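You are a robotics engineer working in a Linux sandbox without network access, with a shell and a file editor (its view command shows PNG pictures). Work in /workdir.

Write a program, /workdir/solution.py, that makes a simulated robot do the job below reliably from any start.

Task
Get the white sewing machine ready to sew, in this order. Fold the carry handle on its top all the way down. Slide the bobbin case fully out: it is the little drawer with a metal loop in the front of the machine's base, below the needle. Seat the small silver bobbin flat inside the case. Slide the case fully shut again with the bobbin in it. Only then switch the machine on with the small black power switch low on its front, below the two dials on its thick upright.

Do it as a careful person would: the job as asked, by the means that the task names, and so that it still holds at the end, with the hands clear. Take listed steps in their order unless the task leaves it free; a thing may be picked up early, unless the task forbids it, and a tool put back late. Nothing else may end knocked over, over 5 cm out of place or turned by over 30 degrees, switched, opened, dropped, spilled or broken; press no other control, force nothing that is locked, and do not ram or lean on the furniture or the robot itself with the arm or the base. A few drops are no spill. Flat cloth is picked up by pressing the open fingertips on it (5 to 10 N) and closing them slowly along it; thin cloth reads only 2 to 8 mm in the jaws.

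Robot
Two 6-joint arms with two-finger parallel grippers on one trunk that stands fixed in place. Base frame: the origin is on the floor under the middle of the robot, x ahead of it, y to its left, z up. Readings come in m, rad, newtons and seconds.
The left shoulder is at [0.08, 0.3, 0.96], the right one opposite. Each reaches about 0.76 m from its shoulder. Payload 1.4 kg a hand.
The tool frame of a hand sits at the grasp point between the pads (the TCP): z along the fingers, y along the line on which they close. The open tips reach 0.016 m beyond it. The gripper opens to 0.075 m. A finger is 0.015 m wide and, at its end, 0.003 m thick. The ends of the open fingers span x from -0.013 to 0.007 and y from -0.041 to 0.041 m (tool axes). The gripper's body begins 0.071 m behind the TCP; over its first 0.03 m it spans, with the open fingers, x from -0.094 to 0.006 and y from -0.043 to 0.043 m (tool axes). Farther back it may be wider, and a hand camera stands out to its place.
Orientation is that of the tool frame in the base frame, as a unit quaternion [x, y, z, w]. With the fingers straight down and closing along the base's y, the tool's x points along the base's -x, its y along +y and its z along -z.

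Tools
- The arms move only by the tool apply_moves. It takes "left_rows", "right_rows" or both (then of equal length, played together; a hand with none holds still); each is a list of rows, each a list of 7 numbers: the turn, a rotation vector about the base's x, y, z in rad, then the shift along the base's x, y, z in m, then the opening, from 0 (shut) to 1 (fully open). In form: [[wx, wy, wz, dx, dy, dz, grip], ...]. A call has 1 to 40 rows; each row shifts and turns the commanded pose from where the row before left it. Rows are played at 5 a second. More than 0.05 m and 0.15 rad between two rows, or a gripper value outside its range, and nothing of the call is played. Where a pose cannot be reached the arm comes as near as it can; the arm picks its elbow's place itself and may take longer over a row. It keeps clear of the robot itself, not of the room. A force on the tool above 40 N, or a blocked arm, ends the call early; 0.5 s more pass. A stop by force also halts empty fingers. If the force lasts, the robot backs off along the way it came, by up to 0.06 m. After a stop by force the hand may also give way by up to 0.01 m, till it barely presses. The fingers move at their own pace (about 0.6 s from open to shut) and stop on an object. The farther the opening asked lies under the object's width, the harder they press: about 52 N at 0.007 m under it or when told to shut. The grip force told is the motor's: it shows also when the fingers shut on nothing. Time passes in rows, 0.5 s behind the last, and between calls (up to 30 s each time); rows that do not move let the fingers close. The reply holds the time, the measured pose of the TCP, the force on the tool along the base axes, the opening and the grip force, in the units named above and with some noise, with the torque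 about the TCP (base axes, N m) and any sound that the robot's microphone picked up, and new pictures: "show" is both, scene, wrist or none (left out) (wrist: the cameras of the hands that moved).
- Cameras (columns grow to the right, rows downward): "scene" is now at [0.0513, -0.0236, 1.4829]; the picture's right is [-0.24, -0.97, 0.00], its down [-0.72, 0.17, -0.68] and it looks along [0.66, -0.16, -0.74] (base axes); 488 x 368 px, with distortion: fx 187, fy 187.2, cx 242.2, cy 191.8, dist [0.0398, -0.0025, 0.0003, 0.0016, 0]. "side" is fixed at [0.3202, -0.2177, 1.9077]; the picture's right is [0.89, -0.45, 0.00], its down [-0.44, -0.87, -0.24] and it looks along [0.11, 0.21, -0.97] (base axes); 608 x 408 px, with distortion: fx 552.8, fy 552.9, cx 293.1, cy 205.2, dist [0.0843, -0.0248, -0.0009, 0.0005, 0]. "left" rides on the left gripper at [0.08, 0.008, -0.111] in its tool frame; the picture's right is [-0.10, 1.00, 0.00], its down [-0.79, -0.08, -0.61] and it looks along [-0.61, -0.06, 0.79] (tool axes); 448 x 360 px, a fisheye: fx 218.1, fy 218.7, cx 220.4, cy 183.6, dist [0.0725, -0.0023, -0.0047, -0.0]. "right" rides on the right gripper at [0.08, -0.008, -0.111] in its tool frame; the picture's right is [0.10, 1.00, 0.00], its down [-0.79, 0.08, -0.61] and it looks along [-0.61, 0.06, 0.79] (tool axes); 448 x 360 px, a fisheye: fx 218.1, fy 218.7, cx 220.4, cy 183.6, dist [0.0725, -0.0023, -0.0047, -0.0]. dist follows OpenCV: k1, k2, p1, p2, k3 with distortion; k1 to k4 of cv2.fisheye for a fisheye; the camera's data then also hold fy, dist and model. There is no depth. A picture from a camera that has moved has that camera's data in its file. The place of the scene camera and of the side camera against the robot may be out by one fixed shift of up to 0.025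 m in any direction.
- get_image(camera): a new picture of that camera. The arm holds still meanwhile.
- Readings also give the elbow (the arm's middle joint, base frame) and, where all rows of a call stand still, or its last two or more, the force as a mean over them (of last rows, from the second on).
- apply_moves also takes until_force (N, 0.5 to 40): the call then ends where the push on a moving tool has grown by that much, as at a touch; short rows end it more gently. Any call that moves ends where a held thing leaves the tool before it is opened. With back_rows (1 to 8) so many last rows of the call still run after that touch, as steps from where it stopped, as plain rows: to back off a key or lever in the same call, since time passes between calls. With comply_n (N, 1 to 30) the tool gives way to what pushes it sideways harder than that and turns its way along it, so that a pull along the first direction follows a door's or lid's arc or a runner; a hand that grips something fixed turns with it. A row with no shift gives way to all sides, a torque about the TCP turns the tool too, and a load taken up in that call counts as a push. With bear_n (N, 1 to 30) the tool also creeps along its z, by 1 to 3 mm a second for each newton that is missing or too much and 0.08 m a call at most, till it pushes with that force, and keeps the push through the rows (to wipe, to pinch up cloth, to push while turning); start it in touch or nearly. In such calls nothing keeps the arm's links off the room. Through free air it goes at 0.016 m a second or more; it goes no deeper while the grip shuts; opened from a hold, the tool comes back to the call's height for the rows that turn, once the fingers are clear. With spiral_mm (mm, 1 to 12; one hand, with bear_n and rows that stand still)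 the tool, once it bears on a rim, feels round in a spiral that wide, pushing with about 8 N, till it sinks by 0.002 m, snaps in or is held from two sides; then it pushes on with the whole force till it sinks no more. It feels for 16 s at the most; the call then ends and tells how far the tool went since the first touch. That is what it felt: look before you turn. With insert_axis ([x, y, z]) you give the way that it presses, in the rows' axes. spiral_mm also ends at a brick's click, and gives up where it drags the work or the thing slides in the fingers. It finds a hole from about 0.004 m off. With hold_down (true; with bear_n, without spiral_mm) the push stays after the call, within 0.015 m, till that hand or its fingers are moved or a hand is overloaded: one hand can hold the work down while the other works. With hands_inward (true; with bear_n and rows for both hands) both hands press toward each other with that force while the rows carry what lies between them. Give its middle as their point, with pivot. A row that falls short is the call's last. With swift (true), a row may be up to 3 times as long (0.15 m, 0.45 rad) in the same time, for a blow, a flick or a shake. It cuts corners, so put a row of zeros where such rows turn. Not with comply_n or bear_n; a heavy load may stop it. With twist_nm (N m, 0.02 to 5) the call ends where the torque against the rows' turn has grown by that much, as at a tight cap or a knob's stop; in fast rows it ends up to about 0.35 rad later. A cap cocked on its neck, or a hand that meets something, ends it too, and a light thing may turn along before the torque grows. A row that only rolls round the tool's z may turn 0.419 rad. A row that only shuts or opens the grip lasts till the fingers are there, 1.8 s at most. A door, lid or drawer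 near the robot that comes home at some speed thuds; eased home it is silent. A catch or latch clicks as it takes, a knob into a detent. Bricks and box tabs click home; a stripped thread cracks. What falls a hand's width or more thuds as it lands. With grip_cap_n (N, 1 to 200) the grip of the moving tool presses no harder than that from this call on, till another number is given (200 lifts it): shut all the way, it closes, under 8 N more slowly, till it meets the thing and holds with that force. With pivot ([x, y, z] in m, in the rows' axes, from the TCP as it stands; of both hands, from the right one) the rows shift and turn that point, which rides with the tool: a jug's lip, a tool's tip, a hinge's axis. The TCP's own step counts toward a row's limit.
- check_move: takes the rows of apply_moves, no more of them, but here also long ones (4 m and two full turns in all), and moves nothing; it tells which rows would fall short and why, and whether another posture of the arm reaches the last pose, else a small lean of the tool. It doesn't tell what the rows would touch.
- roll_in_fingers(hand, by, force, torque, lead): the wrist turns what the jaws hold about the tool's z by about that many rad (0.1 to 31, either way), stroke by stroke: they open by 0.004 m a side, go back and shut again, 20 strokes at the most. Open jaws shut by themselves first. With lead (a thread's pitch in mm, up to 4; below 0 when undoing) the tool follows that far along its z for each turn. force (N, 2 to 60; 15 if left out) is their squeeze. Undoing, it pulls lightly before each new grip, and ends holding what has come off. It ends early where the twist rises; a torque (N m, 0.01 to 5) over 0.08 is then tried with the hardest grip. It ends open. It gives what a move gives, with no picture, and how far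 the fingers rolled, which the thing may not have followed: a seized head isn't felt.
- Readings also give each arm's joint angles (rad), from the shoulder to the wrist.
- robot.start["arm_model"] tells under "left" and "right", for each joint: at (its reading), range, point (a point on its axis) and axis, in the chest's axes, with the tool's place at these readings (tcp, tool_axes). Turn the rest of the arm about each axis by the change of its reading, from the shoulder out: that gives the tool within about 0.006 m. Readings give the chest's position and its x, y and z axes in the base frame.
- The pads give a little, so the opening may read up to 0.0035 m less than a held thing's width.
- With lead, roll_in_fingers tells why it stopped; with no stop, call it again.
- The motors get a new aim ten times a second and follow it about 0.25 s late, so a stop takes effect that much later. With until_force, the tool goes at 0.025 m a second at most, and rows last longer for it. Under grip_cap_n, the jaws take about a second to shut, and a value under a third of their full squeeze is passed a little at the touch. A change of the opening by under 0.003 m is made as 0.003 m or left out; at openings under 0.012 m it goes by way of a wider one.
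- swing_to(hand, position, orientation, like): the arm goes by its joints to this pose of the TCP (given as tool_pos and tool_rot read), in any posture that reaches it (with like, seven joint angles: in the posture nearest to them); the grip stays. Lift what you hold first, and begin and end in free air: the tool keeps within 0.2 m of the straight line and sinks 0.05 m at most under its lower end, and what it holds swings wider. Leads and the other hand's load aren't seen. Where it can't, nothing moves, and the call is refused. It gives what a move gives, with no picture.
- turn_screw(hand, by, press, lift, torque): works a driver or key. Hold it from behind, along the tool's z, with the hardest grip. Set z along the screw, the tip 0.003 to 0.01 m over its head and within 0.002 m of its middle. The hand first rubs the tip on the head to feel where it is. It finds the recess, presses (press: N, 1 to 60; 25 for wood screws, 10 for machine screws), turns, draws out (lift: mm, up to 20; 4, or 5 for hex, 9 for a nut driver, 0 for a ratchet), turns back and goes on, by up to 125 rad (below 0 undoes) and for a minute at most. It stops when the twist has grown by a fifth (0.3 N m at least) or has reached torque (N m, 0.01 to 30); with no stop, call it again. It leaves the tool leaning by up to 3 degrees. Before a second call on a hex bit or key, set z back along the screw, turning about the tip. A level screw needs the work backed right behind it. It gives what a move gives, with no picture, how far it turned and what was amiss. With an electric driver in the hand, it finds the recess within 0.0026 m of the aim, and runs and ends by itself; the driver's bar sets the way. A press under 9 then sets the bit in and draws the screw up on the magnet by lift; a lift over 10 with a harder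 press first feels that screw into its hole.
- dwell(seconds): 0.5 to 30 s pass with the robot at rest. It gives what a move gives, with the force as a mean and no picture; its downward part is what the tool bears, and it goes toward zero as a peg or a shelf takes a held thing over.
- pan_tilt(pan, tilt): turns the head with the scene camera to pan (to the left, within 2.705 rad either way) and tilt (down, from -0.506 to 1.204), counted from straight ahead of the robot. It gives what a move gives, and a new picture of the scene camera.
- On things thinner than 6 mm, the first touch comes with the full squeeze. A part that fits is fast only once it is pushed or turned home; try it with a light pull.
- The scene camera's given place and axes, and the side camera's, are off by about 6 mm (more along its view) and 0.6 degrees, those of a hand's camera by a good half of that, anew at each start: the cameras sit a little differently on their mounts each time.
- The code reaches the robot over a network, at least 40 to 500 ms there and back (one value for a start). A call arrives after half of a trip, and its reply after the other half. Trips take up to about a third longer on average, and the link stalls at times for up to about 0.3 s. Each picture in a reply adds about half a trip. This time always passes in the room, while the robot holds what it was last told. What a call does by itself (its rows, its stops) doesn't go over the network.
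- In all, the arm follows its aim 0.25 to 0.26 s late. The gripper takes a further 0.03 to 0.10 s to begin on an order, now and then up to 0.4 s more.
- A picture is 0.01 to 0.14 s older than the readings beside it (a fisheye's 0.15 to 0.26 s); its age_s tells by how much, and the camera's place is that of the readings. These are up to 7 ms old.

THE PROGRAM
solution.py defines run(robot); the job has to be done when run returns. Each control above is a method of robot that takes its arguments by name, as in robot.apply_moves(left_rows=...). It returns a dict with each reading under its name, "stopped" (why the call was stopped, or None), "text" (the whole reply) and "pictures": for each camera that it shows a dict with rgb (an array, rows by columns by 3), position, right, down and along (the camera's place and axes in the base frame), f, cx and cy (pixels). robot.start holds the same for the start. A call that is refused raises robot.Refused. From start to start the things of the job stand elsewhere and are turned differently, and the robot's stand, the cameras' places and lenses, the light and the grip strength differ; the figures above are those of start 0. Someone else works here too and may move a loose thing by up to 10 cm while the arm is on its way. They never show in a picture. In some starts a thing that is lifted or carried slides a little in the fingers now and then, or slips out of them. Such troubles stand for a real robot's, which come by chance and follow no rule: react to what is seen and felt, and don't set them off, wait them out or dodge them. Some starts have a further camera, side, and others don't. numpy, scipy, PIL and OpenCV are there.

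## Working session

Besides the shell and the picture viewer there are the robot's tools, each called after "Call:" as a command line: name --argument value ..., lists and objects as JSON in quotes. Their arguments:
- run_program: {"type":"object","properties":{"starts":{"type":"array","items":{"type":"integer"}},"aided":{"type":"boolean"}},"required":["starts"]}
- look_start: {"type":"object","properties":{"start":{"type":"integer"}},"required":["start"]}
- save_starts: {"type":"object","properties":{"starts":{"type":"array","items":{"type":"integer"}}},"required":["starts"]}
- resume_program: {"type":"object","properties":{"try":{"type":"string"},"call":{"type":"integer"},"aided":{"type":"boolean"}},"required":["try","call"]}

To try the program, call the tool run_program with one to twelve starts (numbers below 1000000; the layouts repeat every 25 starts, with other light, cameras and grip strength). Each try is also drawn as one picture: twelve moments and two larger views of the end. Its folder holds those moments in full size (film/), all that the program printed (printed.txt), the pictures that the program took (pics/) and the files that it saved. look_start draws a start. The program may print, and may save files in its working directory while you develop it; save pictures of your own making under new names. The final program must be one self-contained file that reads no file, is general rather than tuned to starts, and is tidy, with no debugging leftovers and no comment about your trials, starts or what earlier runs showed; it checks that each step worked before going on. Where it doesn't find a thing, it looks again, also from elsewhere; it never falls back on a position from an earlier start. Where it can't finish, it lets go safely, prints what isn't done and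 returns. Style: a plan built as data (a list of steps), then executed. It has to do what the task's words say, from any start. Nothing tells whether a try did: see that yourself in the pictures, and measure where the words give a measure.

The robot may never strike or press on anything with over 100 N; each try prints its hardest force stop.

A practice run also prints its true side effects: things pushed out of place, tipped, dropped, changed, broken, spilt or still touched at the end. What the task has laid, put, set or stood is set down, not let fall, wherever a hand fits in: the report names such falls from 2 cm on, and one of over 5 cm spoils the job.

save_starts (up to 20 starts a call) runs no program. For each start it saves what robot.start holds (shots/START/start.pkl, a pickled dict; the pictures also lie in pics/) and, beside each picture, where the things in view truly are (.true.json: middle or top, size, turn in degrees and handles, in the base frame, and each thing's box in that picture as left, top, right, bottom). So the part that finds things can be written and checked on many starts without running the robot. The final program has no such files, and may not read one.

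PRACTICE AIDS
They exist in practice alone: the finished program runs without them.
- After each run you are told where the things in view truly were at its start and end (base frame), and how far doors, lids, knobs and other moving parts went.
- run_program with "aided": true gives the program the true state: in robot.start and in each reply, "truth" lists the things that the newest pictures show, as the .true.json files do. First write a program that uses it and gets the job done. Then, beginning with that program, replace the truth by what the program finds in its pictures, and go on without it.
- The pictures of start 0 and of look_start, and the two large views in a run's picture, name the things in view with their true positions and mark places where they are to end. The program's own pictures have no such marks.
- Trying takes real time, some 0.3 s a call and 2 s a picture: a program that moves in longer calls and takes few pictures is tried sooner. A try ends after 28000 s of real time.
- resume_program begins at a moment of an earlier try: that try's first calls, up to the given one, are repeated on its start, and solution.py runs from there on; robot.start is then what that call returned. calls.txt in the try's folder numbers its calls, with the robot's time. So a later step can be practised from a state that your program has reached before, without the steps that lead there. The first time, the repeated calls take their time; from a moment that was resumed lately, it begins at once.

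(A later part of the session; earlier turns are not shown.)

```bash
cd /workdir; cat src/40_steps.py src/50_plan.py
```

```text
# ---------------------------------------------------------------- the steps

POSTS = {"left": Pose(aim(0, 15, lean=5), vec(-0.26, -0.14, 0.14)),
         "right": Pose(aim(85, 38), vec(0.03, -0.28, 0.14))}
WAYS_OUT = {"left": vec(-0.01, 0, 0.04), "right": vec(0, -0.04, 0.02)}
SEARCH_PLACES = [vec(x, y, 0) for x, y in ((-0.3, -0.08), (-0.42, -0.03), (-0.2, -0.15), (-0.08, -0.17),
                                           (-0.3, 0.08), (-0.48, 0.08))] + [SEAT]
SEATINGS = [aim(0, pitch, lean=10) for pitch in (25, 30, 20, 35, 15)]
LOOP_OPENING, KNOB_OPENING, PICK_OPENING, CASE_OPENING = 0.02, 0.024, 0.036, 0.027
HOLD = vec(-0.001, 0, 0.011)      # where the pads take the bobbin, in the tool frame
PINCH = vec(-0.003, 0, 0.007)     # where they take the loop and the switch
FORCE_STEP = 1.0


def tool_at(rot, tool_point, place):
    return Pose(rot, place - rot @ tool_point)


def posts(hand):
    """Poses well clear of the machine from which the hand's camera sees it."""
    return [POSTS[hand.name].shifted(shift) for shift in (0.0, 0.04 * Z, 0.03 * X - 0.03 * Y)]


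def go_to_post(hand):
    hand.travel(*posts(hand))


def look_from_post(hand):
    for post in posts(hand):
        with contextlib.suppress(Lost):
            if hand.try_travel(post):
                return hand.look()
    raise Lost(f"the {hand.name} camera does not find the machine")


def back_off(hand):
    """Stops pressing and lifts the fingers clear of what they were at."""
    here = hand.pose()
    hand.move(here, speed=0.05)
    hand.move(here.shifted(WAYS_OUT[hand.name]), speed=0.06)


def slide_to_stop(hand, way, measure, most_force, slant=np.zeros(3)):
    """Slides what the fingers pinch along a way to its stop, with little more than the force that moves it.

    measure() tells how far it still has to go. The push may slant, to ease the arm's joints and steady the work."""
    to_go, moved, force, stalls = measure(), 0.0, 2.0, 0
    end = hand.pose().shifted(to_go * way)
    while stalls < 2 and force <= most_force:
        easing_home = to_go < 0.016 and moved > 0.003
        pose = end if easing_home else end.shifted(dot(hand.pose().pos - end.pos, way) * way)
        hand.press(pose, force * (way + slant), PINCH, speed=0.003 if easing_home else 0.04)
        if hand.opening() < 0.002:
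            raise Failed("the fingers have lost their hold")
        before, to_go = to_go, measure()
        moved = before - to_go
        stalls = stalls + 1 if to_go < 0.0008 and moved < 0.0004 else 0
        force += FORCE_STEP * (moved < 0.003) - 0.5 * FORCE_STEP * (moved > 0.007)
    hand.move(hand.pose(), speed=0.05)


# -- taking bearings

def survey(cell):
    """Turns the head till it sees the machine; notes its pose and what may be the bobbin."""
    for change in ((0, 0), (0.2, -0.1), (-0.3, 0.1), (0.5, 0.1)):
        pan, down = np.add(cell.robot.start["head pan, tilt"], change).tolist()
        view = View(cell.robot.pan_tilt(pan=pan, tilt=down)["pictures"]["scene"])
        machine = find_machine(view)
        if machine:
            for hand in cell.hands:
                view.cover((view.pose.inverse() @ hand.reading()).apply(hand_points(hand.opening())), margin=8)
                hand.forget()
            cell.machine, cell.specks = machine, grey_specks(view, machine.inverse() @ view.pose)
            return
    raise Failed("the sewing machine is not in sight")


def take_bearings(cell):
    """Finds the machine roughly with the head, then closely with the right hand."""
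    survey(cell)
    for hand in cell.hands:
        hand.anchor()
    go_to_post(cell.right)
    for hand in cell.hands:
        if hand.opening() > 0.9 * FULL_OPENING:
            hand.fit_mount()
    look_from_post(cell.right)
    cell.machine = cell.machine.shifted(-cell.machine.rot @ cell.right.shift_error)
    cell.right.shift_error = np.zeros(3)


# -- the carry handle

def facing_handle(hand, distance, height):
    bar = handle_bar(0)
    heading = hand.heading_to(bar)
    return Pose(aim(heading, 72), bar + turn(np.radians(heading) * Z) @ vec(-distance, 0, height))


def fold_handle(cell):
    """Lays the shut fingers on the bar and draws it forward and down to its stop."""
    hand = cell.right
    hand.set_opening(0)
    hand.travel(facing_handle(hand, 0.21, -0.03))
    hand.look()
    rot = hand.travel(facing_handle(hand, 0.16, 0.0)).rot
    hand.glance()

    def on_bar(angle):
        return tool_at(rot, vec(0.006, 0, -0.004), handle_bar(angle) + HANDLE_TUBE * Z)

    above = on_bar(0).shifted(0.014 * Z)
    hand.move(facing_handle(hand, 0.1, 0.03), above)
    hand.guide(above, tolerance=0.003)
    for angle in np.linspace(0, HANDLE_DOWN, 9):
        hand.press(on_bar(angle), -2.8 * Z - 1.2 * np.cos(angle) * Y)
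    hand.press(on_bar(HANDLE_DOWN), -4 * Z)
    back_off(hand)


def handle_is_down(cell):
    hand, angles = cell.right, np.arccos(np.linspace(1, 0, 41))
    for distance, height in ((0.21, -0.03), (0.17, -0.005), (0.24, 0.0)):
        hand.travel(facing_handle(hand, distance, height))
        angle = read_part(hand.look(), handle_edges, angles)
        if angle is not None:
            return angle > HANDLE_DOWN - np.radians(6)
    raise Failed("the carry handle cannot be made out")


# -- the bobbin case

def read_case(cell):
    for _ in range(2):
        out = read_part(cell.left.look(), case_edges, np.arange(-0.003, CASE_TRAVEL + 0.0035, 0.0005))
        if out is not None:
            cell.case_out = float(np.clip(out, 0, CASE_TRAVEL))
            return cell.case_out
    raise Failed("the bobbin case cannot be made out")


def loop_pose(out):
    return tool_at(aim(0, 30, lean=15), PINCH, LOOP - out * Y)


def over_case():
    return loop_pose(0.02).shifted(vec(-0.03, -0.01, 0.055))


def go_near_case(cell):
    hand = cell.left
    if norm(hand.pose().pos - LOOP) > 0.13:
        look_from_post(hand)
    hand.travel(over_case())


def slide_case(cell, goal):
    """Takes the case by its loop and slides it to one of its stops."""
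    hand, way = cell.left, -Y if goal else Y

    def to_go():
        cell.case_out = None
        return abs(goal - read_case(cell))

    hand.set_opening(LOOP_OPENING)
    go_near_case(cell)
    above = loop_pose(read_case(cell)).shifted(vec(0, -0.007, 0.026))
    hand.move(above)
    hand.look()
    hand.guide(above, tolerance=0.002)
    hand.guide(loop_pose(read_case(cell)))
    hand.set_opening(0)
    slide_to_stop(hand, way, to_go, most_force=16)
    hand.set_opening(LOOP_OPENING)
    back_off(hand)


def open_case(cell):
    slide_case(cell, CASE_TRAVEL)


def shut_case(cell):
    slide_case(cell, 0.0)


def case_is_out(cell):
    return read_case(cell) > CASE_TRAVEL - 0.0012


def case_is_shut(cell):
    return read_case(cell) < 0.0012


# -- the bobbin

def lookouts(hand, place):
    """Poses clear of the machine from which the hand's camera sees a place on the table or in the case."""
    if in_case(place):
        return [over_case().shifted(0.025 * X + 0.01 * Y), over_case()]
    radial = hand.heading_to(place)
    poses = [Pose(aim(radial + heading, pitch), vec(*place[:2], height)) for height in (0.11, 0.16)
             for heading, pitch in ((0, 20), (0, 5), (45, 10), (-45, 10), (0, -15))]
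    return [pose for pose in poses if clearance(pose, hand.opening()) > 0.02]


def find_bobbin(cell):
    """Looks from where the hand is, then over the likely places, then all round."""
    hand, likely = cell.left, [cell.bobbin.middle] if cell.bobbin else cell.specks
    places = likely + sorted(SEARCH_PLACES, key=lambda place: norm(place - (likely or SEARCH_PLACES)[0]))
    bobbin = spot_bobbin(hand.glance())
    for place in places:
        if not bobbin and hand.try_travel(*lookouts(hand, place)):
            bobbin = spot_bobbin(hand.glance())
    if not bobbin:
        raise Failed("the bobbin is not in sight")
    cell.bobbin = bobbin


def seated(bobbin):
    return in_case(bobbin.middle) and tilt(bobbin.axis) < 12


def holds_bobbin(cell):
    return cell.held is not None and cell.left.grip == 0 and cell.left.opening() > 0.008


def seating_in_reach(hand, choices):
    """The first of the orientations in which the hand gets to the open case with room to spare."""
    for rot in choices:
        pose = tool_at(rot, HOLD, SEAT + 0.015 * X)
        if hand.can_reach(pose.shifted(0.04 * Z), pose):
            return rot
    raise Failed("the hand cannot get at the bobbin case")


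def handiest_pose(hand, place, cost):
    """The cheapest pose with the pads at a place on the table that is clear and in reach."""
    radial = hand.heading_to(place)
    toward_robot = 0.012 * unit((hand.chest().pos - place) * (1, 1, 0))
    choices = [(aim(radial + heading, pitch, lean=lean), abs(heading) + abs(pitch - 24) + 3 * abs(lean))
               for heading, pitch, lean in itertools.product(range(-90, 91, 15), range(-25, 36, 10), (0, 12, -12))]
    for rot, _ in sorted(choices, key=lambda choice: cost(choice[0]) + choice[1]):
        pose = tool_at(rot, HOLD, place)
        if (all(clearance(pose.shifted(height * Z), PICK_OPENING) > 0.01 for height in (0, 0.03, 0.06, 0.1))
                and hand.can_reach(pose.shifted(0.1 * Z), pose, pose.shifted(toward_robot - 0.012 * Z))):
            return pose
    raise Failed("the hand cannot get at that place on the table")


def grasp_for(hand, bobbin):
    """An orientation that takes the bobbin across its flanges and lets it be laid flat."""
    if in_case(bobbin.middle):
        if bobbin.middle[1] > SEAT[1] + 0.006:
            raise Failed("the bobbin stands too deep in the case for the fingers")
        return seating_in_reach(hand, SEATINGS)
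    axis = Z if tilt(bobbin.axis) < 20 else bobbin.axis

    def cost(rot):
        return 2 * min(tilt(seating @ rot.T @ axis) for seating in SEATINGS) + 400 * abs(rot[:, 1] @ axis)

    return handiest_pose(hand, bobbin.middle, cost).rot


def follow_bobbin(cell):
    """Looks at the bobbin again on the way to it; the robot's own body may hide it by then."""
    sight, before = cell.left.glance(), cell.bobbin
    bobbin = fit_bobbin(sight, before, vec(0.008, 0.008, 0.004), 0.2)
    if bobbin.likeness > (0.7 if in_case(bobbin.middle) else 0.82):
        cell.bobbin = bobbin
    elif shows_table(sight, before.middle):
        raise Failed("the bobbin is no longer where it was")


def pick_bobbin(cell):
    hand, cased = cell.left, in_case(cell.bobbin.middle)
    hand.set_opening(CASE_OPENING if cased else PICK_OPENING)
    rot = grasp_for(hand, cell.bobbin)

    def over_bobbin(height):
        return tool_at(rot, HOLD, cell.bobbin.middle + height * Z)

    if cased:
        hand.travel(over_bobbin(0.03).shifted(-0.045 * X - 0.01 * Y))
    else:
        hand.travel(over_bobbin(0.09), over_bobbin(0.06))
    follow_bobbin(cell)
    for height in (0.024,) if cased else (0.05, 0.024):
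        hand.move(over_bobbin(height))
        hand.guide(over_bobbin(height), tolerance=0.003)
        follow_bobbin(cell)
    hand.touch_down(over_bobbin(0.001))
    hand.set_opening(0, force=25)
    cell.held = Bobbin(HOLD, hand.pose().rot.T @ cell.bobbin.axis)
    hand.move(hand.pose().shifted((0.03 if cased else 0.02) * Z), speed=0.04)


def check_hold(cell):
    """Looks how the bobbin sits in the fingers by now; they hide too much of it to tell its distance."""
    hand = cell.left
    if not holds_bobbin(cell):
        raise Failed("the bobbin is not in the fingers")
    sight = hand.glance()
    before, eye = cell.held.carried(hand.pose()), sight.camera.pos
    seen = fit_bobbin(sight, before, vec(0.003, 0.003, 0.004), 0.3)
    if seen.likeness > 0.8:
        middle = eye + norm(before.middle - eye) * unit(seen.middle - eye)
        cell.held = Bobbin(middle, seen.axis).carried(hand.pose().inverse())
    return sight


def resting_pose(cell, rot, place):
    """The pose in which the held bobbin rests on a place."""
    return tool_at(rot, cell.held.middle, place + cell.held.carried(Pose(rot, place)).stature() * Z)


def release_bobbin(cell, pose, opening):
    hand = cell.left
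    hand.touch_down(pose)
    hand.set_opening(opening)
    cell.bobbin, cell.held = cell.held.carried(hand.pose()), None
    hand.guide(pose.shifted(vec(0, -0.004, 0.032)), tolerance=0.005)


def put_bobbin_down(cell):
    """Lays the held bobbin on the table beside the machine, as flat as the hand can."""
    hand, place, axis = cell.left, vec(-0.36, -0.02, 0), cell.held.axis
    rot = handiest_pose(hand, place + BOBBIN_RADIUS * Z, lambda rot: 5 * tilt(rot @ axis)).rot
    pose = resting_pose(cell, rot, place)
    hand.travel(pose.shifted(0.03 * Z))
    release_bobbin(cell, pose, PICK_OPENING)


def seat_bobbin(cell):
    hand = cell.left
    if not holds_bobbin(cell):
        hand.set_opening(CASE_OPENING)
        find_bobbin(cell)
        if in_case(cell.bobbin.middle) and bobbin_is_seated(cell):
            return
        pick_bobbin(cell)
    check_hold(cell)
    rot = seating_in_reach(hand, sorted(SEATINGS, key=lambda rot: tilt(rot @ cell.held.axis) // 5))
    if tilt(rot @ cell.held.axis) > 36:
        put_bobbin_down(cell)
        raise Failed("the bobbin has to be taken anew to lie flat")

    def by_seat(*shift):
        return resting_pose(cell, rot, SEAT).shifted(vec(*shift))

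    if hand.pose().pos[2] < SEAT[2] + 0.025:
        hand.try_travel(by_seat(-0.065, -0.022, -0.012), by_seat(-0.055, -0.015, 0.0))
    hand.travel(by_seat(-0.05, -0.01, 0.022), by_seat(-0.04, -0.005, 0.04))
    for shift in ((-0.04, -0.004, 0.022), (0, -0.003, 0.02)):
        hand.look()
        hand.guide(by_seat(*shift), tolerance=0.003)
    if not check_hold(cell).placed:
        hand.look()
    release_bobbin(cell, by_seat(0, 0, 0), CASE_OPENING)


def bobbin_is_seated(cell):
    go_near_case(cell)
    find_bobbin(cell)
    return seated(cell.bobbin)


# -- the power switch

def read_switch(cell):
    hand = cell.right
    for heading, pitch in ((65, 55), (80, 60), (55, 65)):
        hand.travel(Pose(aim(heading, pitch, -85), vec(0.125, -0.135, 0.13)))
        slid = read_part(hand.look(), knob_edges, np.arange(-0.002, SWITCH_TRAVEL + 0.0025, 0.0005))
        if slid is not None:
            return float(np.clip(slid, 0, SWITCH_TRAVEL))
    raise Failed("the power switch cannot be made out")


def switch_on(cell):
    """Takes the switch by its top and bottom and slides it along its slot."""
    hand = cell.right
    hand.set_opening(KNOB_OPENING)
    slid = read_switch(cell)
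    if slid > SWITCHED_ON:
        return
    grasp = tool_at(aim(70, 80, -90), PINCH, KNOB + vec(slid, -0.0005, 0))
    ready, clear = grasp.shifted(-0.02 * Y), grasp.shifted(-0.04 * Y)
    hand.travel(clear)
    hand.look()
    hand.guide(ready, tolerance=0.002)
    hand.look()
    hand.guide(grasp)
    hand.set_opening(0)
    hand.look()
    end, shift_error = hand.pose().pos[0] + SWITCH_TRAVEL - slid, hand.shift_error

    def to_go():
        hand.look()
        if norm(hand.shift_error - shift_error) > 0.025:
            raise Failed("the whole machine slides")
        return end - hand.pose().pos[0]

    slide_to_stop(hand, X, to_go, most_force=26, slant=0.4 * Y - 0.25 * Z)
    hand.set_opening(KNOB_OPENING)
    hand.move(clear.shifted((SWITCH_TRAVEL - slid) * X), speed=0.06)


def switch_is_on(cell):
    return read_switch(cell) > SWITCHED_ON


# -- getting clear

def withdraw_left(cell):
    go_to_post(cell.left)


def withdraw_right(cell):
    go_to_post(cell.right)


def recover(cell):
    """After trouble: stops pressing, lets go of the machine and lifts the fingers off the work."""
    for hand in cell.hands:
        if hand.command is None:
            continue
        hand.anchor()
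        hand.last_placed = None
        if cell.held and not holds_bobbin(cell):
            cell.bobbin, cell.held = cell.held.carried(cell.left.pose()), None
        if hand.grip == 0 and hand.opening() > 0.002 and not (hand is cell.left and cell.held):
            hand.set_opening(hand.opening() + 0.012)
        if clearance(hand.pose(), hand.opening()) < 0.012 or hand.pose().pos[2] < 0.05:
            back_off(hand)


def find_machine_again(cell):
    """Takes both hands out of the head's view and starts over with the bearings."""
    for hand in cell.hands:
        hand.try_travel(*posts(hand))
        hand.try_travel(hand.true_pose(hand.home))
    take_bearings(cell)
    look_from_post(cell.left)


def free_hands(cell):
    if holds_bobbin(cell):
        put_bobbin_down(cell)


# ---------------------------------------------------------------- the plan

class Step(NamedTuple):
    goal: str
    act: Callable
    check: Callable = lambda cell: True
    tries: int = 3


PLAN = [
    Step("find the sewing machine", take_bearings),
    Step("fold the carry handle down", fold_handle, handle_is_down),
    Step("take the right hand off the handle", withdraw_right),
    Step("slide the bobbin case out", open_case, case_is_out),
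    Step("seat the bobbin in the case", seat_bobbin, bobbin_is_seated, tries=8),
    Step("slide the bobbin case shut", shut_case, case_is_shut),
    Step("take the left hand off the case", withdraw_left),
    Step("switch the machine on", switch_on, switch_is_on),
    Step("take the right hand off the switch", withdraw_right),
]

GET_CLEAR = Step("get clear", recover)
FIND_AGAIN = Step("find the sewing machine again", find_machine_again)

RETREAT = [
    Step("lay the bobbin down", free_hands),
    Step("take the left hand away", withdraw_left, tries=1),
    Step("take the right hand away", withdraw_right, tries=1),
]


def attempt(cell, step):
    """Does a step once and checks it; gives what went wrong, if anything."""
    try:
        step.act(cell)
        if not step.check(cell):
            raise Failed("it is not as it should be afterwards")
    except (Failed, cell.robot.Refused) as trouble:
        print(f"Trouble with '{step.goal}': {trouble}.")
        return trouble
    return None


def carry_out(cell, step):
    for _ in range(step.tries):
        trouble = attempt(cell, step)
        if trouble is None:
            return True
        attempt(cell, GET_CLEAR)
        if isinstance(trouble, Lost):
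            attempt(cell, FIND_AGAIN)
    return False


def run(robot):
    cell = Cell(robot)
    for index, step in enumerate(PLAN):
        if not carry_out(cell, step):
            for way_out in RETREAT if cell.machine else []:
                carry_out(cell, way_out)
            print("Not done: " + "; ".join(step.goal for step in PLAN[index:]) + ".")
            return
    print("The sewing machine is ready to sew.")
```

```bash
cd /workdir; cat dev/mk.sh dev/dbg.py dev/x8.py dev/x10.py dev/sm.py dev/pl.sh
```

```text
#!/bin/bash
cd /workdir; cat src/[1-8]*.py dev/dbg.py dev/$1.py > solution.py; python3 -m py_compile solution.py

import pickle, time, traceback
np.set_printoptions(precision=4,suppress=True,linewidth=200)
LOG=[]; SIGHTS=[]; CELL=[]
class Rec:
    def __init__(s,r): s.r=r; s.start=r.start; s.Refused=r.Refused; LOG.append(('start',r.start))
    def __getattr__(s,n):
        f=getattr(s.r,n)
        def g(**k):
            r=f(**k); LOG.append(((n,k),r))
            if r.get('heard'): print('      HEARD',r['heard'])
            if r.get('stopped'): print('      STOPPED',r['stopped'])
            for key in r:
                if 'out of reach' in key: print('      ',n,key,str(r[key])[:130])
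                if 'fall short' in key: print('   short',str(r[key]).split(':')[1][:40] if ':' in str(r[key]) else '')
            return r
        return g
def truth(name=None):
    for _,r in LOG[::-1]:
        T={t['name']:t for t in r.get('truth') or []}
        if name in T: return T[name]
def now(n):
    t=truth(n); return t and t['now']
def true_frame():
    m=truth('sewing machine'); return Pose(turn(np.radians(m['yaw'])*Z),vec(*m['centre'][:2],0.77))
def true_bobbin(): return true_frame().inverse().apply(vec(*truth('bobbin')['centre']))
def facts():
    if not truth('sewing machine'): return ''
    m=truth('sewing machine')
    return f"| H{now('sewing machine carry handle')} C{now('bobbin case')} P{now('sewing machine power')} B{(true_bobbin()*1000).round() if truth('bobbin') else ''}{truth('bobbin')['tilt'] if truth('bobbin') else ''} M{m['centre'][:2]}{m['yaw']}"
def mm(v): return (np.asarray(v)*1000).round(1)
def show(h,tag,target=None):
    p=h.pose(); s=f"{len(LOG):3d} {tag:9s}{h.name[0]} at{mm(p.pos)}"
    if target is not None: s+=f" miss{mm(p.pos-target.pos)}{np.degrees(turn_between(target.rot,p.rot)).round(1)}"
    print(' '.join(f"{s} F{h.force().round(1)} w{h.opening()} {facts()}".split()))
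def wrap(name,after):
    f=getattr(Hand,name)
    def g(h,*a,**k):
        r=f(h,*a,**k); after(h,a,k,r); return r
    setattr(Hand,name,g)
wrap('guide',lambda h,a,k,r: show(h,'guide',a[0]))
wrap('try_travel',lambda h,a,k,r: show(h,'travel',r))
wrap('touch_down',lambda h,a,k,r: show(h,'touch',a[0]))
wrap('press',lambda h,a,k,r: show(h,f'press{norm(a[1]):.1f}',a[0]))
wrap('set_opening',lambda h,a,k,r: show(h,'open'))
_best=best_fit; LAST=[None]
def best_fit(fits):
    LAST[0]=_best(fits); return LAST[0]
wrap('fit_mount',lambda h,a,k,r: print('   mount',h.name,round(LAST[0].share,2)))
_glance=Hand.glance
def glance(h):
    p=h.pose(); s=_glance(h); q=h.pose(); f=LAST[0]
    SIGHTS.append(dict(k=len(LOG),hand=h.name,camera=tuple(s.camera),tool=tuple(q),mount=tuple(h.mount),w=h.opening(),placed=s.placed,share=f.share,support=f.support,case=h.cell.case_out))
    print(' '.join(f"{len(LOG):3d} look {f.share:.2f} {f.support:.0f} d{mm(q.pos-p.pos)}{np.degrees(turn_between(p.rot,q.rot)).round(1)} now{mm(q.pos)} {'' if s.placed else 'UNPLACED'}".split())); return s
Hand.glance=glance
_read=read_part
def read_part(sight,edges,positions):
    r=_read(sight,edges,positions); print('   read',edges.__name__,None if r is None else round(float(np.degrees(r) if 'handle' in edges.__name__ else r*1000),1)); return r
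def bob(b): return 'None' if b is None else f"{mm(b.middle)} tilt {tilt(b.axis):.0f} like {b.likeness:.2f}"
_spot=spot_bobbin; _fitb=fit_bobbin; QUIET=[0]
def spot_bobbin(sight):
    QUIET[0]=1; r=_spot(sight); QUIET[0]=0; print('   spot',bob(r),facts()); return r
def fit_bobbin(*a):
    r=_fitb(*a)
    if not QUIET[0]: print('   fit',bob(r),'from',mm(a[1].middle),facts())
    return r
_carry=carry_out
def carry_out(cell,step):
    print('==',step.goal,cell.state['time_s']); return _carry(cell,step)
_run=run
def run(robot):
    t=time.time()
    try: _run(Rec(robot))
    except Exception: traceback.print_exc(file=__import__('sys').stdout)
    finally:
        pickle.dump(LOG,open('log.pkl','wb')); pickle.dump(SIGHTS,open('sights.pkl','wb')); print('real',round(time.time()-t),'sim',LOG[-1][1].get('time_s'),facts()); print('\n'*3+'.'*2600)

DONE=set()
_c2=carry_out
def carry_out(cell,step):
    if step.act is open_case and 'shift' not in DONE:
        DONE.add('shift'); cell.machine=cell.machine.shifted(cell.machine.rot@vec(-0.05,-0.06,0)); print('INJECT shift')
    return _c2(cell,step)
_g=Hand.guide
def guide(h,t,*a,**k):
    _g(h,t,*a,**k)
    n=int(abs(h.robot.start['left_tool_pos'][0])*1e4)%2
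    if h.name=='left' and h.cell.held is not None and h.grip==0 and t.pos[0]>(-0.2,-0.15)[n] and 'drop' not in DONE:
        DONE.add('drop'); print('INJECT drop',n); h.set_opening(0.035); h.set_opening(0,force=25); h.anchor(); raise Failed('left the tool')
Hand.guide=guide
import sys,glob,re
for run in sys.argv[1:]:
  for d in sorted(glob.glob(f'/workdir/runs/{run}*')):
    L=open(d+'/printed.txt').read().split('\n'); step=''; F={}; ev=[]; T={}
    for l in L:
        if l.startswith('=='):
            step=l.split()[1]+(' '+l.split()[-2] if 'slide' in l else ''); T[step]=T.get(step) or l.split()[-1]
        m=re.search(r'press([\d.]+)',l)
        if m: F[step]=max(F.get(step,0),float(m.group(1)))
        if re.search('HEARD|STOPPED|Trouble|The check|Not done|Traceback|Error|out of reach',l): ev.append(step+': '+l.strip()[:110])
    un=sum('UNPLACED' in l for l in L); last=[l for l in L if l.startswith('real')]
    print(d.split('/')[-1],{k:v for k,v in F.items()},'unpl',un,re.sub(r'\s+',' ',last[0]) if last else '')
    for e in ev[:14]: print('     ',e)
#!/bin/bash
# compact log view: pl.sh run_startN
sed -E 's/\[ +/[/g; s/ +\]/]/g; s/\.([] ])/\1/g; s/-0([] ])/0\1/g; s/  +/ /g' /workdir/runs/$1/printed.txt | grep -v '^\.\.\.' | cut -c1-${W:-165}
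```

```bash
cd /workdir; cp -r src src_v4; dev/mk.sh x10
```

```text
(no output)
```

Call:
run_program --starts '[103,107,121]' --aided true

```text
start 103: the program ran to its end; ended at 230 s after 200 calls; force stops 0; side effects: none; picture: runs/021_start103/film.png
truly, at the start (base frame, m): sewing machine carry handle middle [0.583, -0.018, 1.095], turned to 0.0 degrees (shut 0.0, open 85.0); bobbin case middle [0.436, 0.019, 0.806], slid to 0.0 (shut 0.0, open 0.052); bobbin middle [0.291, 0.177, 0.776], turned -42.0 degrees; sewing machine bobbin case top [0.445, 0.028, 0.803], turned -45.0 degrees; sewing machine power middle [0.639, -0.188, 0.865], slid to 0.0 (shut 0.0, open 0.01); sewing machine length dial middle [0.621, -0.178, 0.92], turned to 100.0 degrees (shut 0.0, open 150.0); presser foot lever middle [0.504, 0.053, 0.898], slid to 0.0 (shut 0.0, open 0.012); sewing machine start key middle [0.437, 0.041, 0.955], slid to -0.0 (shut 0.0, open 0.003); sewing machine stitch dial middle [0.62, -0.179, 0.995], turned to 0.0 degrees (shut 0.0, open 110.0); sewing machine reverse key middle [0.462, 0.016, 0.955], slid to -0.0 (shut 0.0, open 0.003); sewing machine tension dial middle [0.493, -0.03, 1.02], turned to 50.0 degrees (shut 0.0, open 100.0); sewing machine middle [0.58, -0.028, 0.916], turned -45.0 degrees; sewing machine plug middle [0.749, -0.296, 0.88], turned -135.0 degrees; sewing machine handwheel middle [0.733, -0.181, 0.995], turned to 0.0 degrees (shut 0.0, open 360.0); sewing machine cord middle [0.76, -0.232, 0.789]; thread spool middle [0.682, -0.081, 1.09], turned 135.0 degrees
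truly, at the end (base frame, m): sewing machine carry handle middle [0.562, -0.04, 1.067], turned to 85.0 degrees (shut 0.0, open 85.0); bobbin case middle [0.4, -0.018, 0.806], slid to 0.052 (shut 0.0, open 0.052); bobbin middle [0.388, 0.011, 0.776], turned -102.0 degrees; sewing machine bobbin case top [0.409, -0.008, 0.803], turned -45.0 degrees; sewing machine power middle [0.639, -0.188, 0.865], slid to 0.0 (shut 0.0, open 0.01); sewing machine start key middle [0.437, 0.041, 0.955], slid to -0.0 (shut 0.0, open 0.003); sewing machine reverse key middle [0.462, 0.016, 0.955], slid to -0.0 (shut 0.0, open 0.003); presser foot lever middle [0.504, 0.053, 0.897], slid to 0.0003 (shut 0.0, open 0.012); sewing machine length dial middle [0.621, -0.178, 0.92], turned to 100.0 degrees (shut 0.0, open 150.0); sewing machine tension dial middle [0.493, -0.03, 1.02], turned to 50.0 degrees (shut 0.0, open 100.0); sewing machine stitch dial middle [0.62, -0.179, 0.995], turned to 0.0 degrees (shut 0.0, open 110.0); sewing machine middle [0.58, -0.028, 0.916], turned -45.0 degrees; sewing machine plug middle [0.749, -0.296, 0.88], turned -135.0 degrees; sewing machine handwheel middle [0.733, -0.181, 0.995], turned to -0.0 degrees (shut 0.0, open 360.0); thread spool middle [0.682, -0.081, 1.09], turned 135.0 degrees; sewing machine cord middle [0.76, -0.232, 0.789]
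truly, parts that move: sewing machine carry handle turns from 0 (shut) to 85 (open) degrees: 0 at the start, 0 to 85 on the way, 85 at the end; bobbin case slides from 0 (shut) to 52 (open) mm: 0 at the start, 0 to 52 on the way, 52 at the end; sewing machine power slides from 0 (shut) to 10 (open) mm: 0 at the start, 0 to 0 on the way, 0 at the end; sewing machine length dial turns from 0 (shut) to 150 (open) degrees: 100 at the start, 100 to 100 on the way, 100 at the end; presser foot lever slides from 0 (shut) to 12 (open) mm: 0 at the start, 0 to 0.3 on the way, 0.3 at the end; sewing machine start key slides from 0 (shut) to 3 (open) mm: -0 at the start, -0 to -0 on the way, -0 at the end; sewing machine stitch dial turns from 0 (shut) to 110 (open) degrees: 0 at the start, 0 to 0 on the way, 0 at the end; sewing machine reverse key slides from 0 (shut) to 3 (open) mm: -0 at the start, -0 to -0 on the way, -0 at the end
...................................................................................................................................................................................................................................................................................................................................................................................................................................................................................................................................................................................................................................................................................................................................................................................................................................................................................................................................................................................................................................................................................................................................................................................................................................................................................................................................................................................................................................................................................................................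................................................................................................................................................................................................................................................................................................................................................................................................................................................................................................................................................................................................................................................................................................................................................................................................................................................................................................................................................................................................................................................................................

start 107: the program ran to its end; ended at 231 s after 280 calls; force stops 0; side effects: none; picture: runs/021_start107/film.png
truly, at the start (base frame, m): sewing machine carry handle middle [0.583, -0.018, 1.095], turned to 0.0 degrees (shut 0.0, open 85.0); bobbin case middle [0.436, 0.019, 0.806], slid to 0.0 (shut 0.0, open 0.052); bobbin middle [0.327, 0.154, 0.776], turned 118.0 degrees; sewing machine bobbin case top [0.445, 0.028, 0.803], turned -45.0 degrees; sewing machine length dial middle [0.621, -0.178, 0.92], turned to 100.0 degrees (shut 0.0, open 150.0); presser foot lever middle [0.504, 0.053, 0.898], slid to 0.0 (shut 0.0, open 0.012); sewing machine start key middle [0.437, 0.041, 0.955], slid to -0.0 (shut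 0.0, open 0.003); sewing machine stitch dial middle [0.62, -0.179, 0.995], turned to 0.0 degrees (shut 0.0, open 110.0); sewing machine reverse key middle [0.462, 0.016, 0.955], slid to -0.0 (shut 0.0, open 0.003); sewing machine tension dial middle [0.493, -0.03, 1.02], turned to 50.0 degrees (shut 0.0, open 100.0); sewing machine middle [0.58, -0.028, 0.916], turned -45.0 degrees; sewing machine plug middle [0.749, -0.296, 0.88], turned -135.0 degrees; sewing machine handwheel middle [0.733, -0.181, 0.995], turned to 0.0 degrees (shut 0.0, open 360.0); sewing machine cord middle [0.76, -0.232, 0.789]; thread spool middle [0.682, -0.081, 1.09], turned 135.0 degrees
truly, at the end (base frame, m): sewing machine carry handle middle [0.562, -0.04, 1.067], turned to 85.0 degrees (shut 0.0, open 85.0); bobbin case middle [0.436, 0.019, 0.806], slid to 0.0 (shut 0.0, open 0.052); bobbin middle [0.43, 0.021, 0.809], turned 137.0 degrees; sewing machine bobbin case top [0.446, 0.028, 0.803], turned -45.0 degrees; sewing machine power middle [0.646, -0.195, 0.865], slid to 0.01 (shut 0.0, open 0.01); sewing machine start key middle [0.437, 0.041, 0.955], slid to -0.0 (shut 0.0, open 0.003); sewing machine reverse key middle [0.462, 0.016, 0.955], slid to -0.0 (shut 0.0, open 0.003); presser foot lever middle [0.505, 0.053, 0.897], slid to 0.0006 (shut 0.0, open 0.012); sewing machine length dial middle [0.621, -0.179, 0.92], turned to 100.0 degrees (shut 0.0, open 150.0); sewing machine tension dial middle [0.493, -0.03, 1.02], turned to 50.0 degrees (shut 0.0, open 100.0); sewing machine stitch dial middle [0.621, -0.179, 0.995], turned to 0.0 degrees (shut 0.0, open 110.0); sewing machine middle [0.58, -0.028, 0.916], turned -45.0 degrees; sewing machine plug middle [0.749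, -0.296, 0.88], turned -135.0 degrees; sewing machine handwheel middle [0.733, -0.181, 0.995], turned to -0.0 degrees (shut 0.0, open 360.0); thread spool middle [0.682, -0.081, 1.09], turned 135.0 degrees; sewing machine cord middle [0.76, -0.232, 0.789]
truly, parts that move: sewing machine carry handle turns from 0 (shut) to 85 (open) degrees: 0 at the start, 0 to 85 on the way, 85 at the end; bobbin case slides from 0 (shut) to 52 (open) mm: 0 at the start, 0 to 52 on the way, 0 at the end; sewing machine length dial turns from 0 (shut) to 150 (open) degrees: 100 at the start, 100 to 100 on the way, 100 at the end; presser foot lever slides from 0 (shut) to 12 (open) mm: 0 at the start, 0 to 0.6 on the way, 0.6 at the end; sewing machine start key slides from 0 (shut) to 3 (open) mm: -0 at the start, -0 to -0 on the way, -0 at the end; sewing machine stitch dial turns from 0 (shut) to 110 (open) degrees: 0 at the start, 0 to 0 on the way, 0 at the end; sewing machine reverse key slides from 0 (shut) to 3 (open) mm: -0 at the start, -0 to -0 on the way, -0 at the end; sewing machine tension dial turns from 0 (shut) to 100 (open) degrees: 50 at the start, 50 to 50 on the way, 50 at the end
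................................................................................................................................................................................................................................................................................................................................................................................................................................................................................................................................................................................................................................................................................................................................................................................................................................................................................................................................................................................................................................................................................................................................................................................................................................................................................................................................................................................................................................................................................................................................................................................................................................................................................................................................................................................................................................................................................................................................................................................................................................................................................................................................................................................................................................................................................................................................................................................................................................................................................................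...................................................................................................

start 121: the program ran to its end; ended at 210 s after 203 calls; force stops 0; side effects: none; picture: runs/021_start121/film.png
truly, at the start (base frame, m): sewing machine carry handle middle [0.654, -0.089, 1.095], turned to 0.0 degrees (shut 0.0, open 85.0); bobbin case middle [0.507, -0.052, 0.806], slid to 0.0 (shut 0.0, open 0.052); bobbin middle [0.288, 0.166, 0.776], turned -42.0 degrees; sewing machine bobbin case top [0.516, -0.042, 0.803], turned -45.0 degrees; sewing machine reverse key middle [0.532, -0.054, 0.955], slid to -0.0 (shut 0.0, open 0.003); sewing machine tension dial middle [0.564, -0.101, 1.02], turned to 50.0 degrees (shut 0.0, open 100.0); sewing machine start key middle [0.508, -0.03, 0.955], slid to -0.0 (shut 0.0, open 0.003); sewing machine length dial middle [0.691, -0.249, 0.92], turned to 100.0 degrees (shut 0.0, open 150.0); sewing machine stitch dial middle [0.691, -0.249, 0.995], turned to 0.0 degrees (shut 0.0, open 110.0); sewing machine middle [0.651, -0.099, 0.916], turned -45.0 degrees; presser foot lever middle [0.575, -0.017, 0.898], slid to 0.0 (shut 0.0, open 0.012); sewing machine plug middle [0.82, -0.367, 0.88], turned -135.0 degrees; sewing machine handwheel middle [0.804, -0.252, 0.995], turned to 0.0 degrees (shut 0.0, open 360.0); thread spool middle [0.753, -0.152, 1.09], turned 135.0 degrees; sewing machine cord middle [0.831, -0.303, 0.789]
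truly, at the end (base frame, m): sewing machine carry handle middle [0.632, -0.11, 1.067], turned to 85.0 degrees (shut 0.0, open 85.0); bobbin case middle [0.47, -0.088, 0.806], slid to 0.052 (shut 0.0, open 0.052); bobbin middle [0.454, -0.05, 0.776], turned -68.0 degrees; sewing machine bobbin case top [0.479, -0.079, 0.803], turned -45.0 degrees; sewing machine power middle [0.71, -0.259, 0.865], slid to 0.0 (shut 0.0, open 0.01); sewing machine start key middle [0.508, -0.03, 0.955], slid to -0.0 (shut 0.0, open 0.003); sewing machine reverse key middle [0.532, -0.054, 0.955], slid to -0.0 (shut 0.0, open 0.003); presser foot lever middle [0.575, -0.017, 0.897], slid to 0.0003 (shut 0.0, open 0.012); sewing machine length dial middle [0.691, -0.249, 0.92], turned to 100.0 degrees (shut 0.0, open 150.0); sewing machine tension dial middle [0.564, -0.101, 1.02], turned to 50.0 degrees (shut 0.0, open 100.0); sewing machine stitch dial middle [0.691, -0.249, 0.995], turned to 0.0 degrees (shut 0.0, open 110.0); sewing machine middle [0.651, -0.099, 0.916], turned -45.0 degrees; sewing machine plug middle [0.82, -0.367, 0.88], turned -135.0 degrees; sewing machine handwheel middle [0.804, -0.252, 0.995], turned to -0.0 degrees (shut 0.0, open 360.0); thread spool middle [0.753, -0.152, 1.09], turned 135.0 degrees; sewing machine cord middle [0.831, -0.303, 0.789]
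truly, parts that move: sewing machine carry handle turns from 0 (shut) to 85 (open) degrees: 0 at the start, 0 to 85 on the way, 85 at the end; bobbin case slides from 0 (shut) to 52 (open) mm: 0 at the start, 0 to 52 on the way, 52 at the end; sewing machine reverse key slides from 0 (shut) to 3 (open) mm: -0 at the start, -0 to -0 on the way, -0 at the end; sewing machine tension dial turns from 0 (shut) to 100 (open) degrees: 50 at the start, 50 to 50 on the way, 50 at the end; sewing machine start key slides from 0 (shut) to 3 (open) mm: -0 at the start, -0 to -0 on the way, -0 at the end; sewing machine length dial turns from 0 (shut) to 150 (open) degrees: 100 at the start, 100 to 100 on the way, 100 at the end; sewing machine stitch dial turns from 0 (shut) to 110 (open) degrees: 0 at the start, 0 to 0 on the way, 0 at the end; presser foot lever slides from 0 (shut) to 12 (open) mm: 0 at the start, 0 to 0.3 on the way, 0.3 at the end
...................................................................................................................................................................................................................................................................................................................................................................................................................................................................................................................................................................................................................................................................................................................................................................................................................................................................................................................................................................................................................................................................................................................................................................................................................................................................................................................................................................................................................................................................................................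................................................................................................................................................................................................................................................................................................................................................................................................................................................................................................................................................................................................................................................................................................................................................................................................................................................................................................................................................................................................................................................................................................
```

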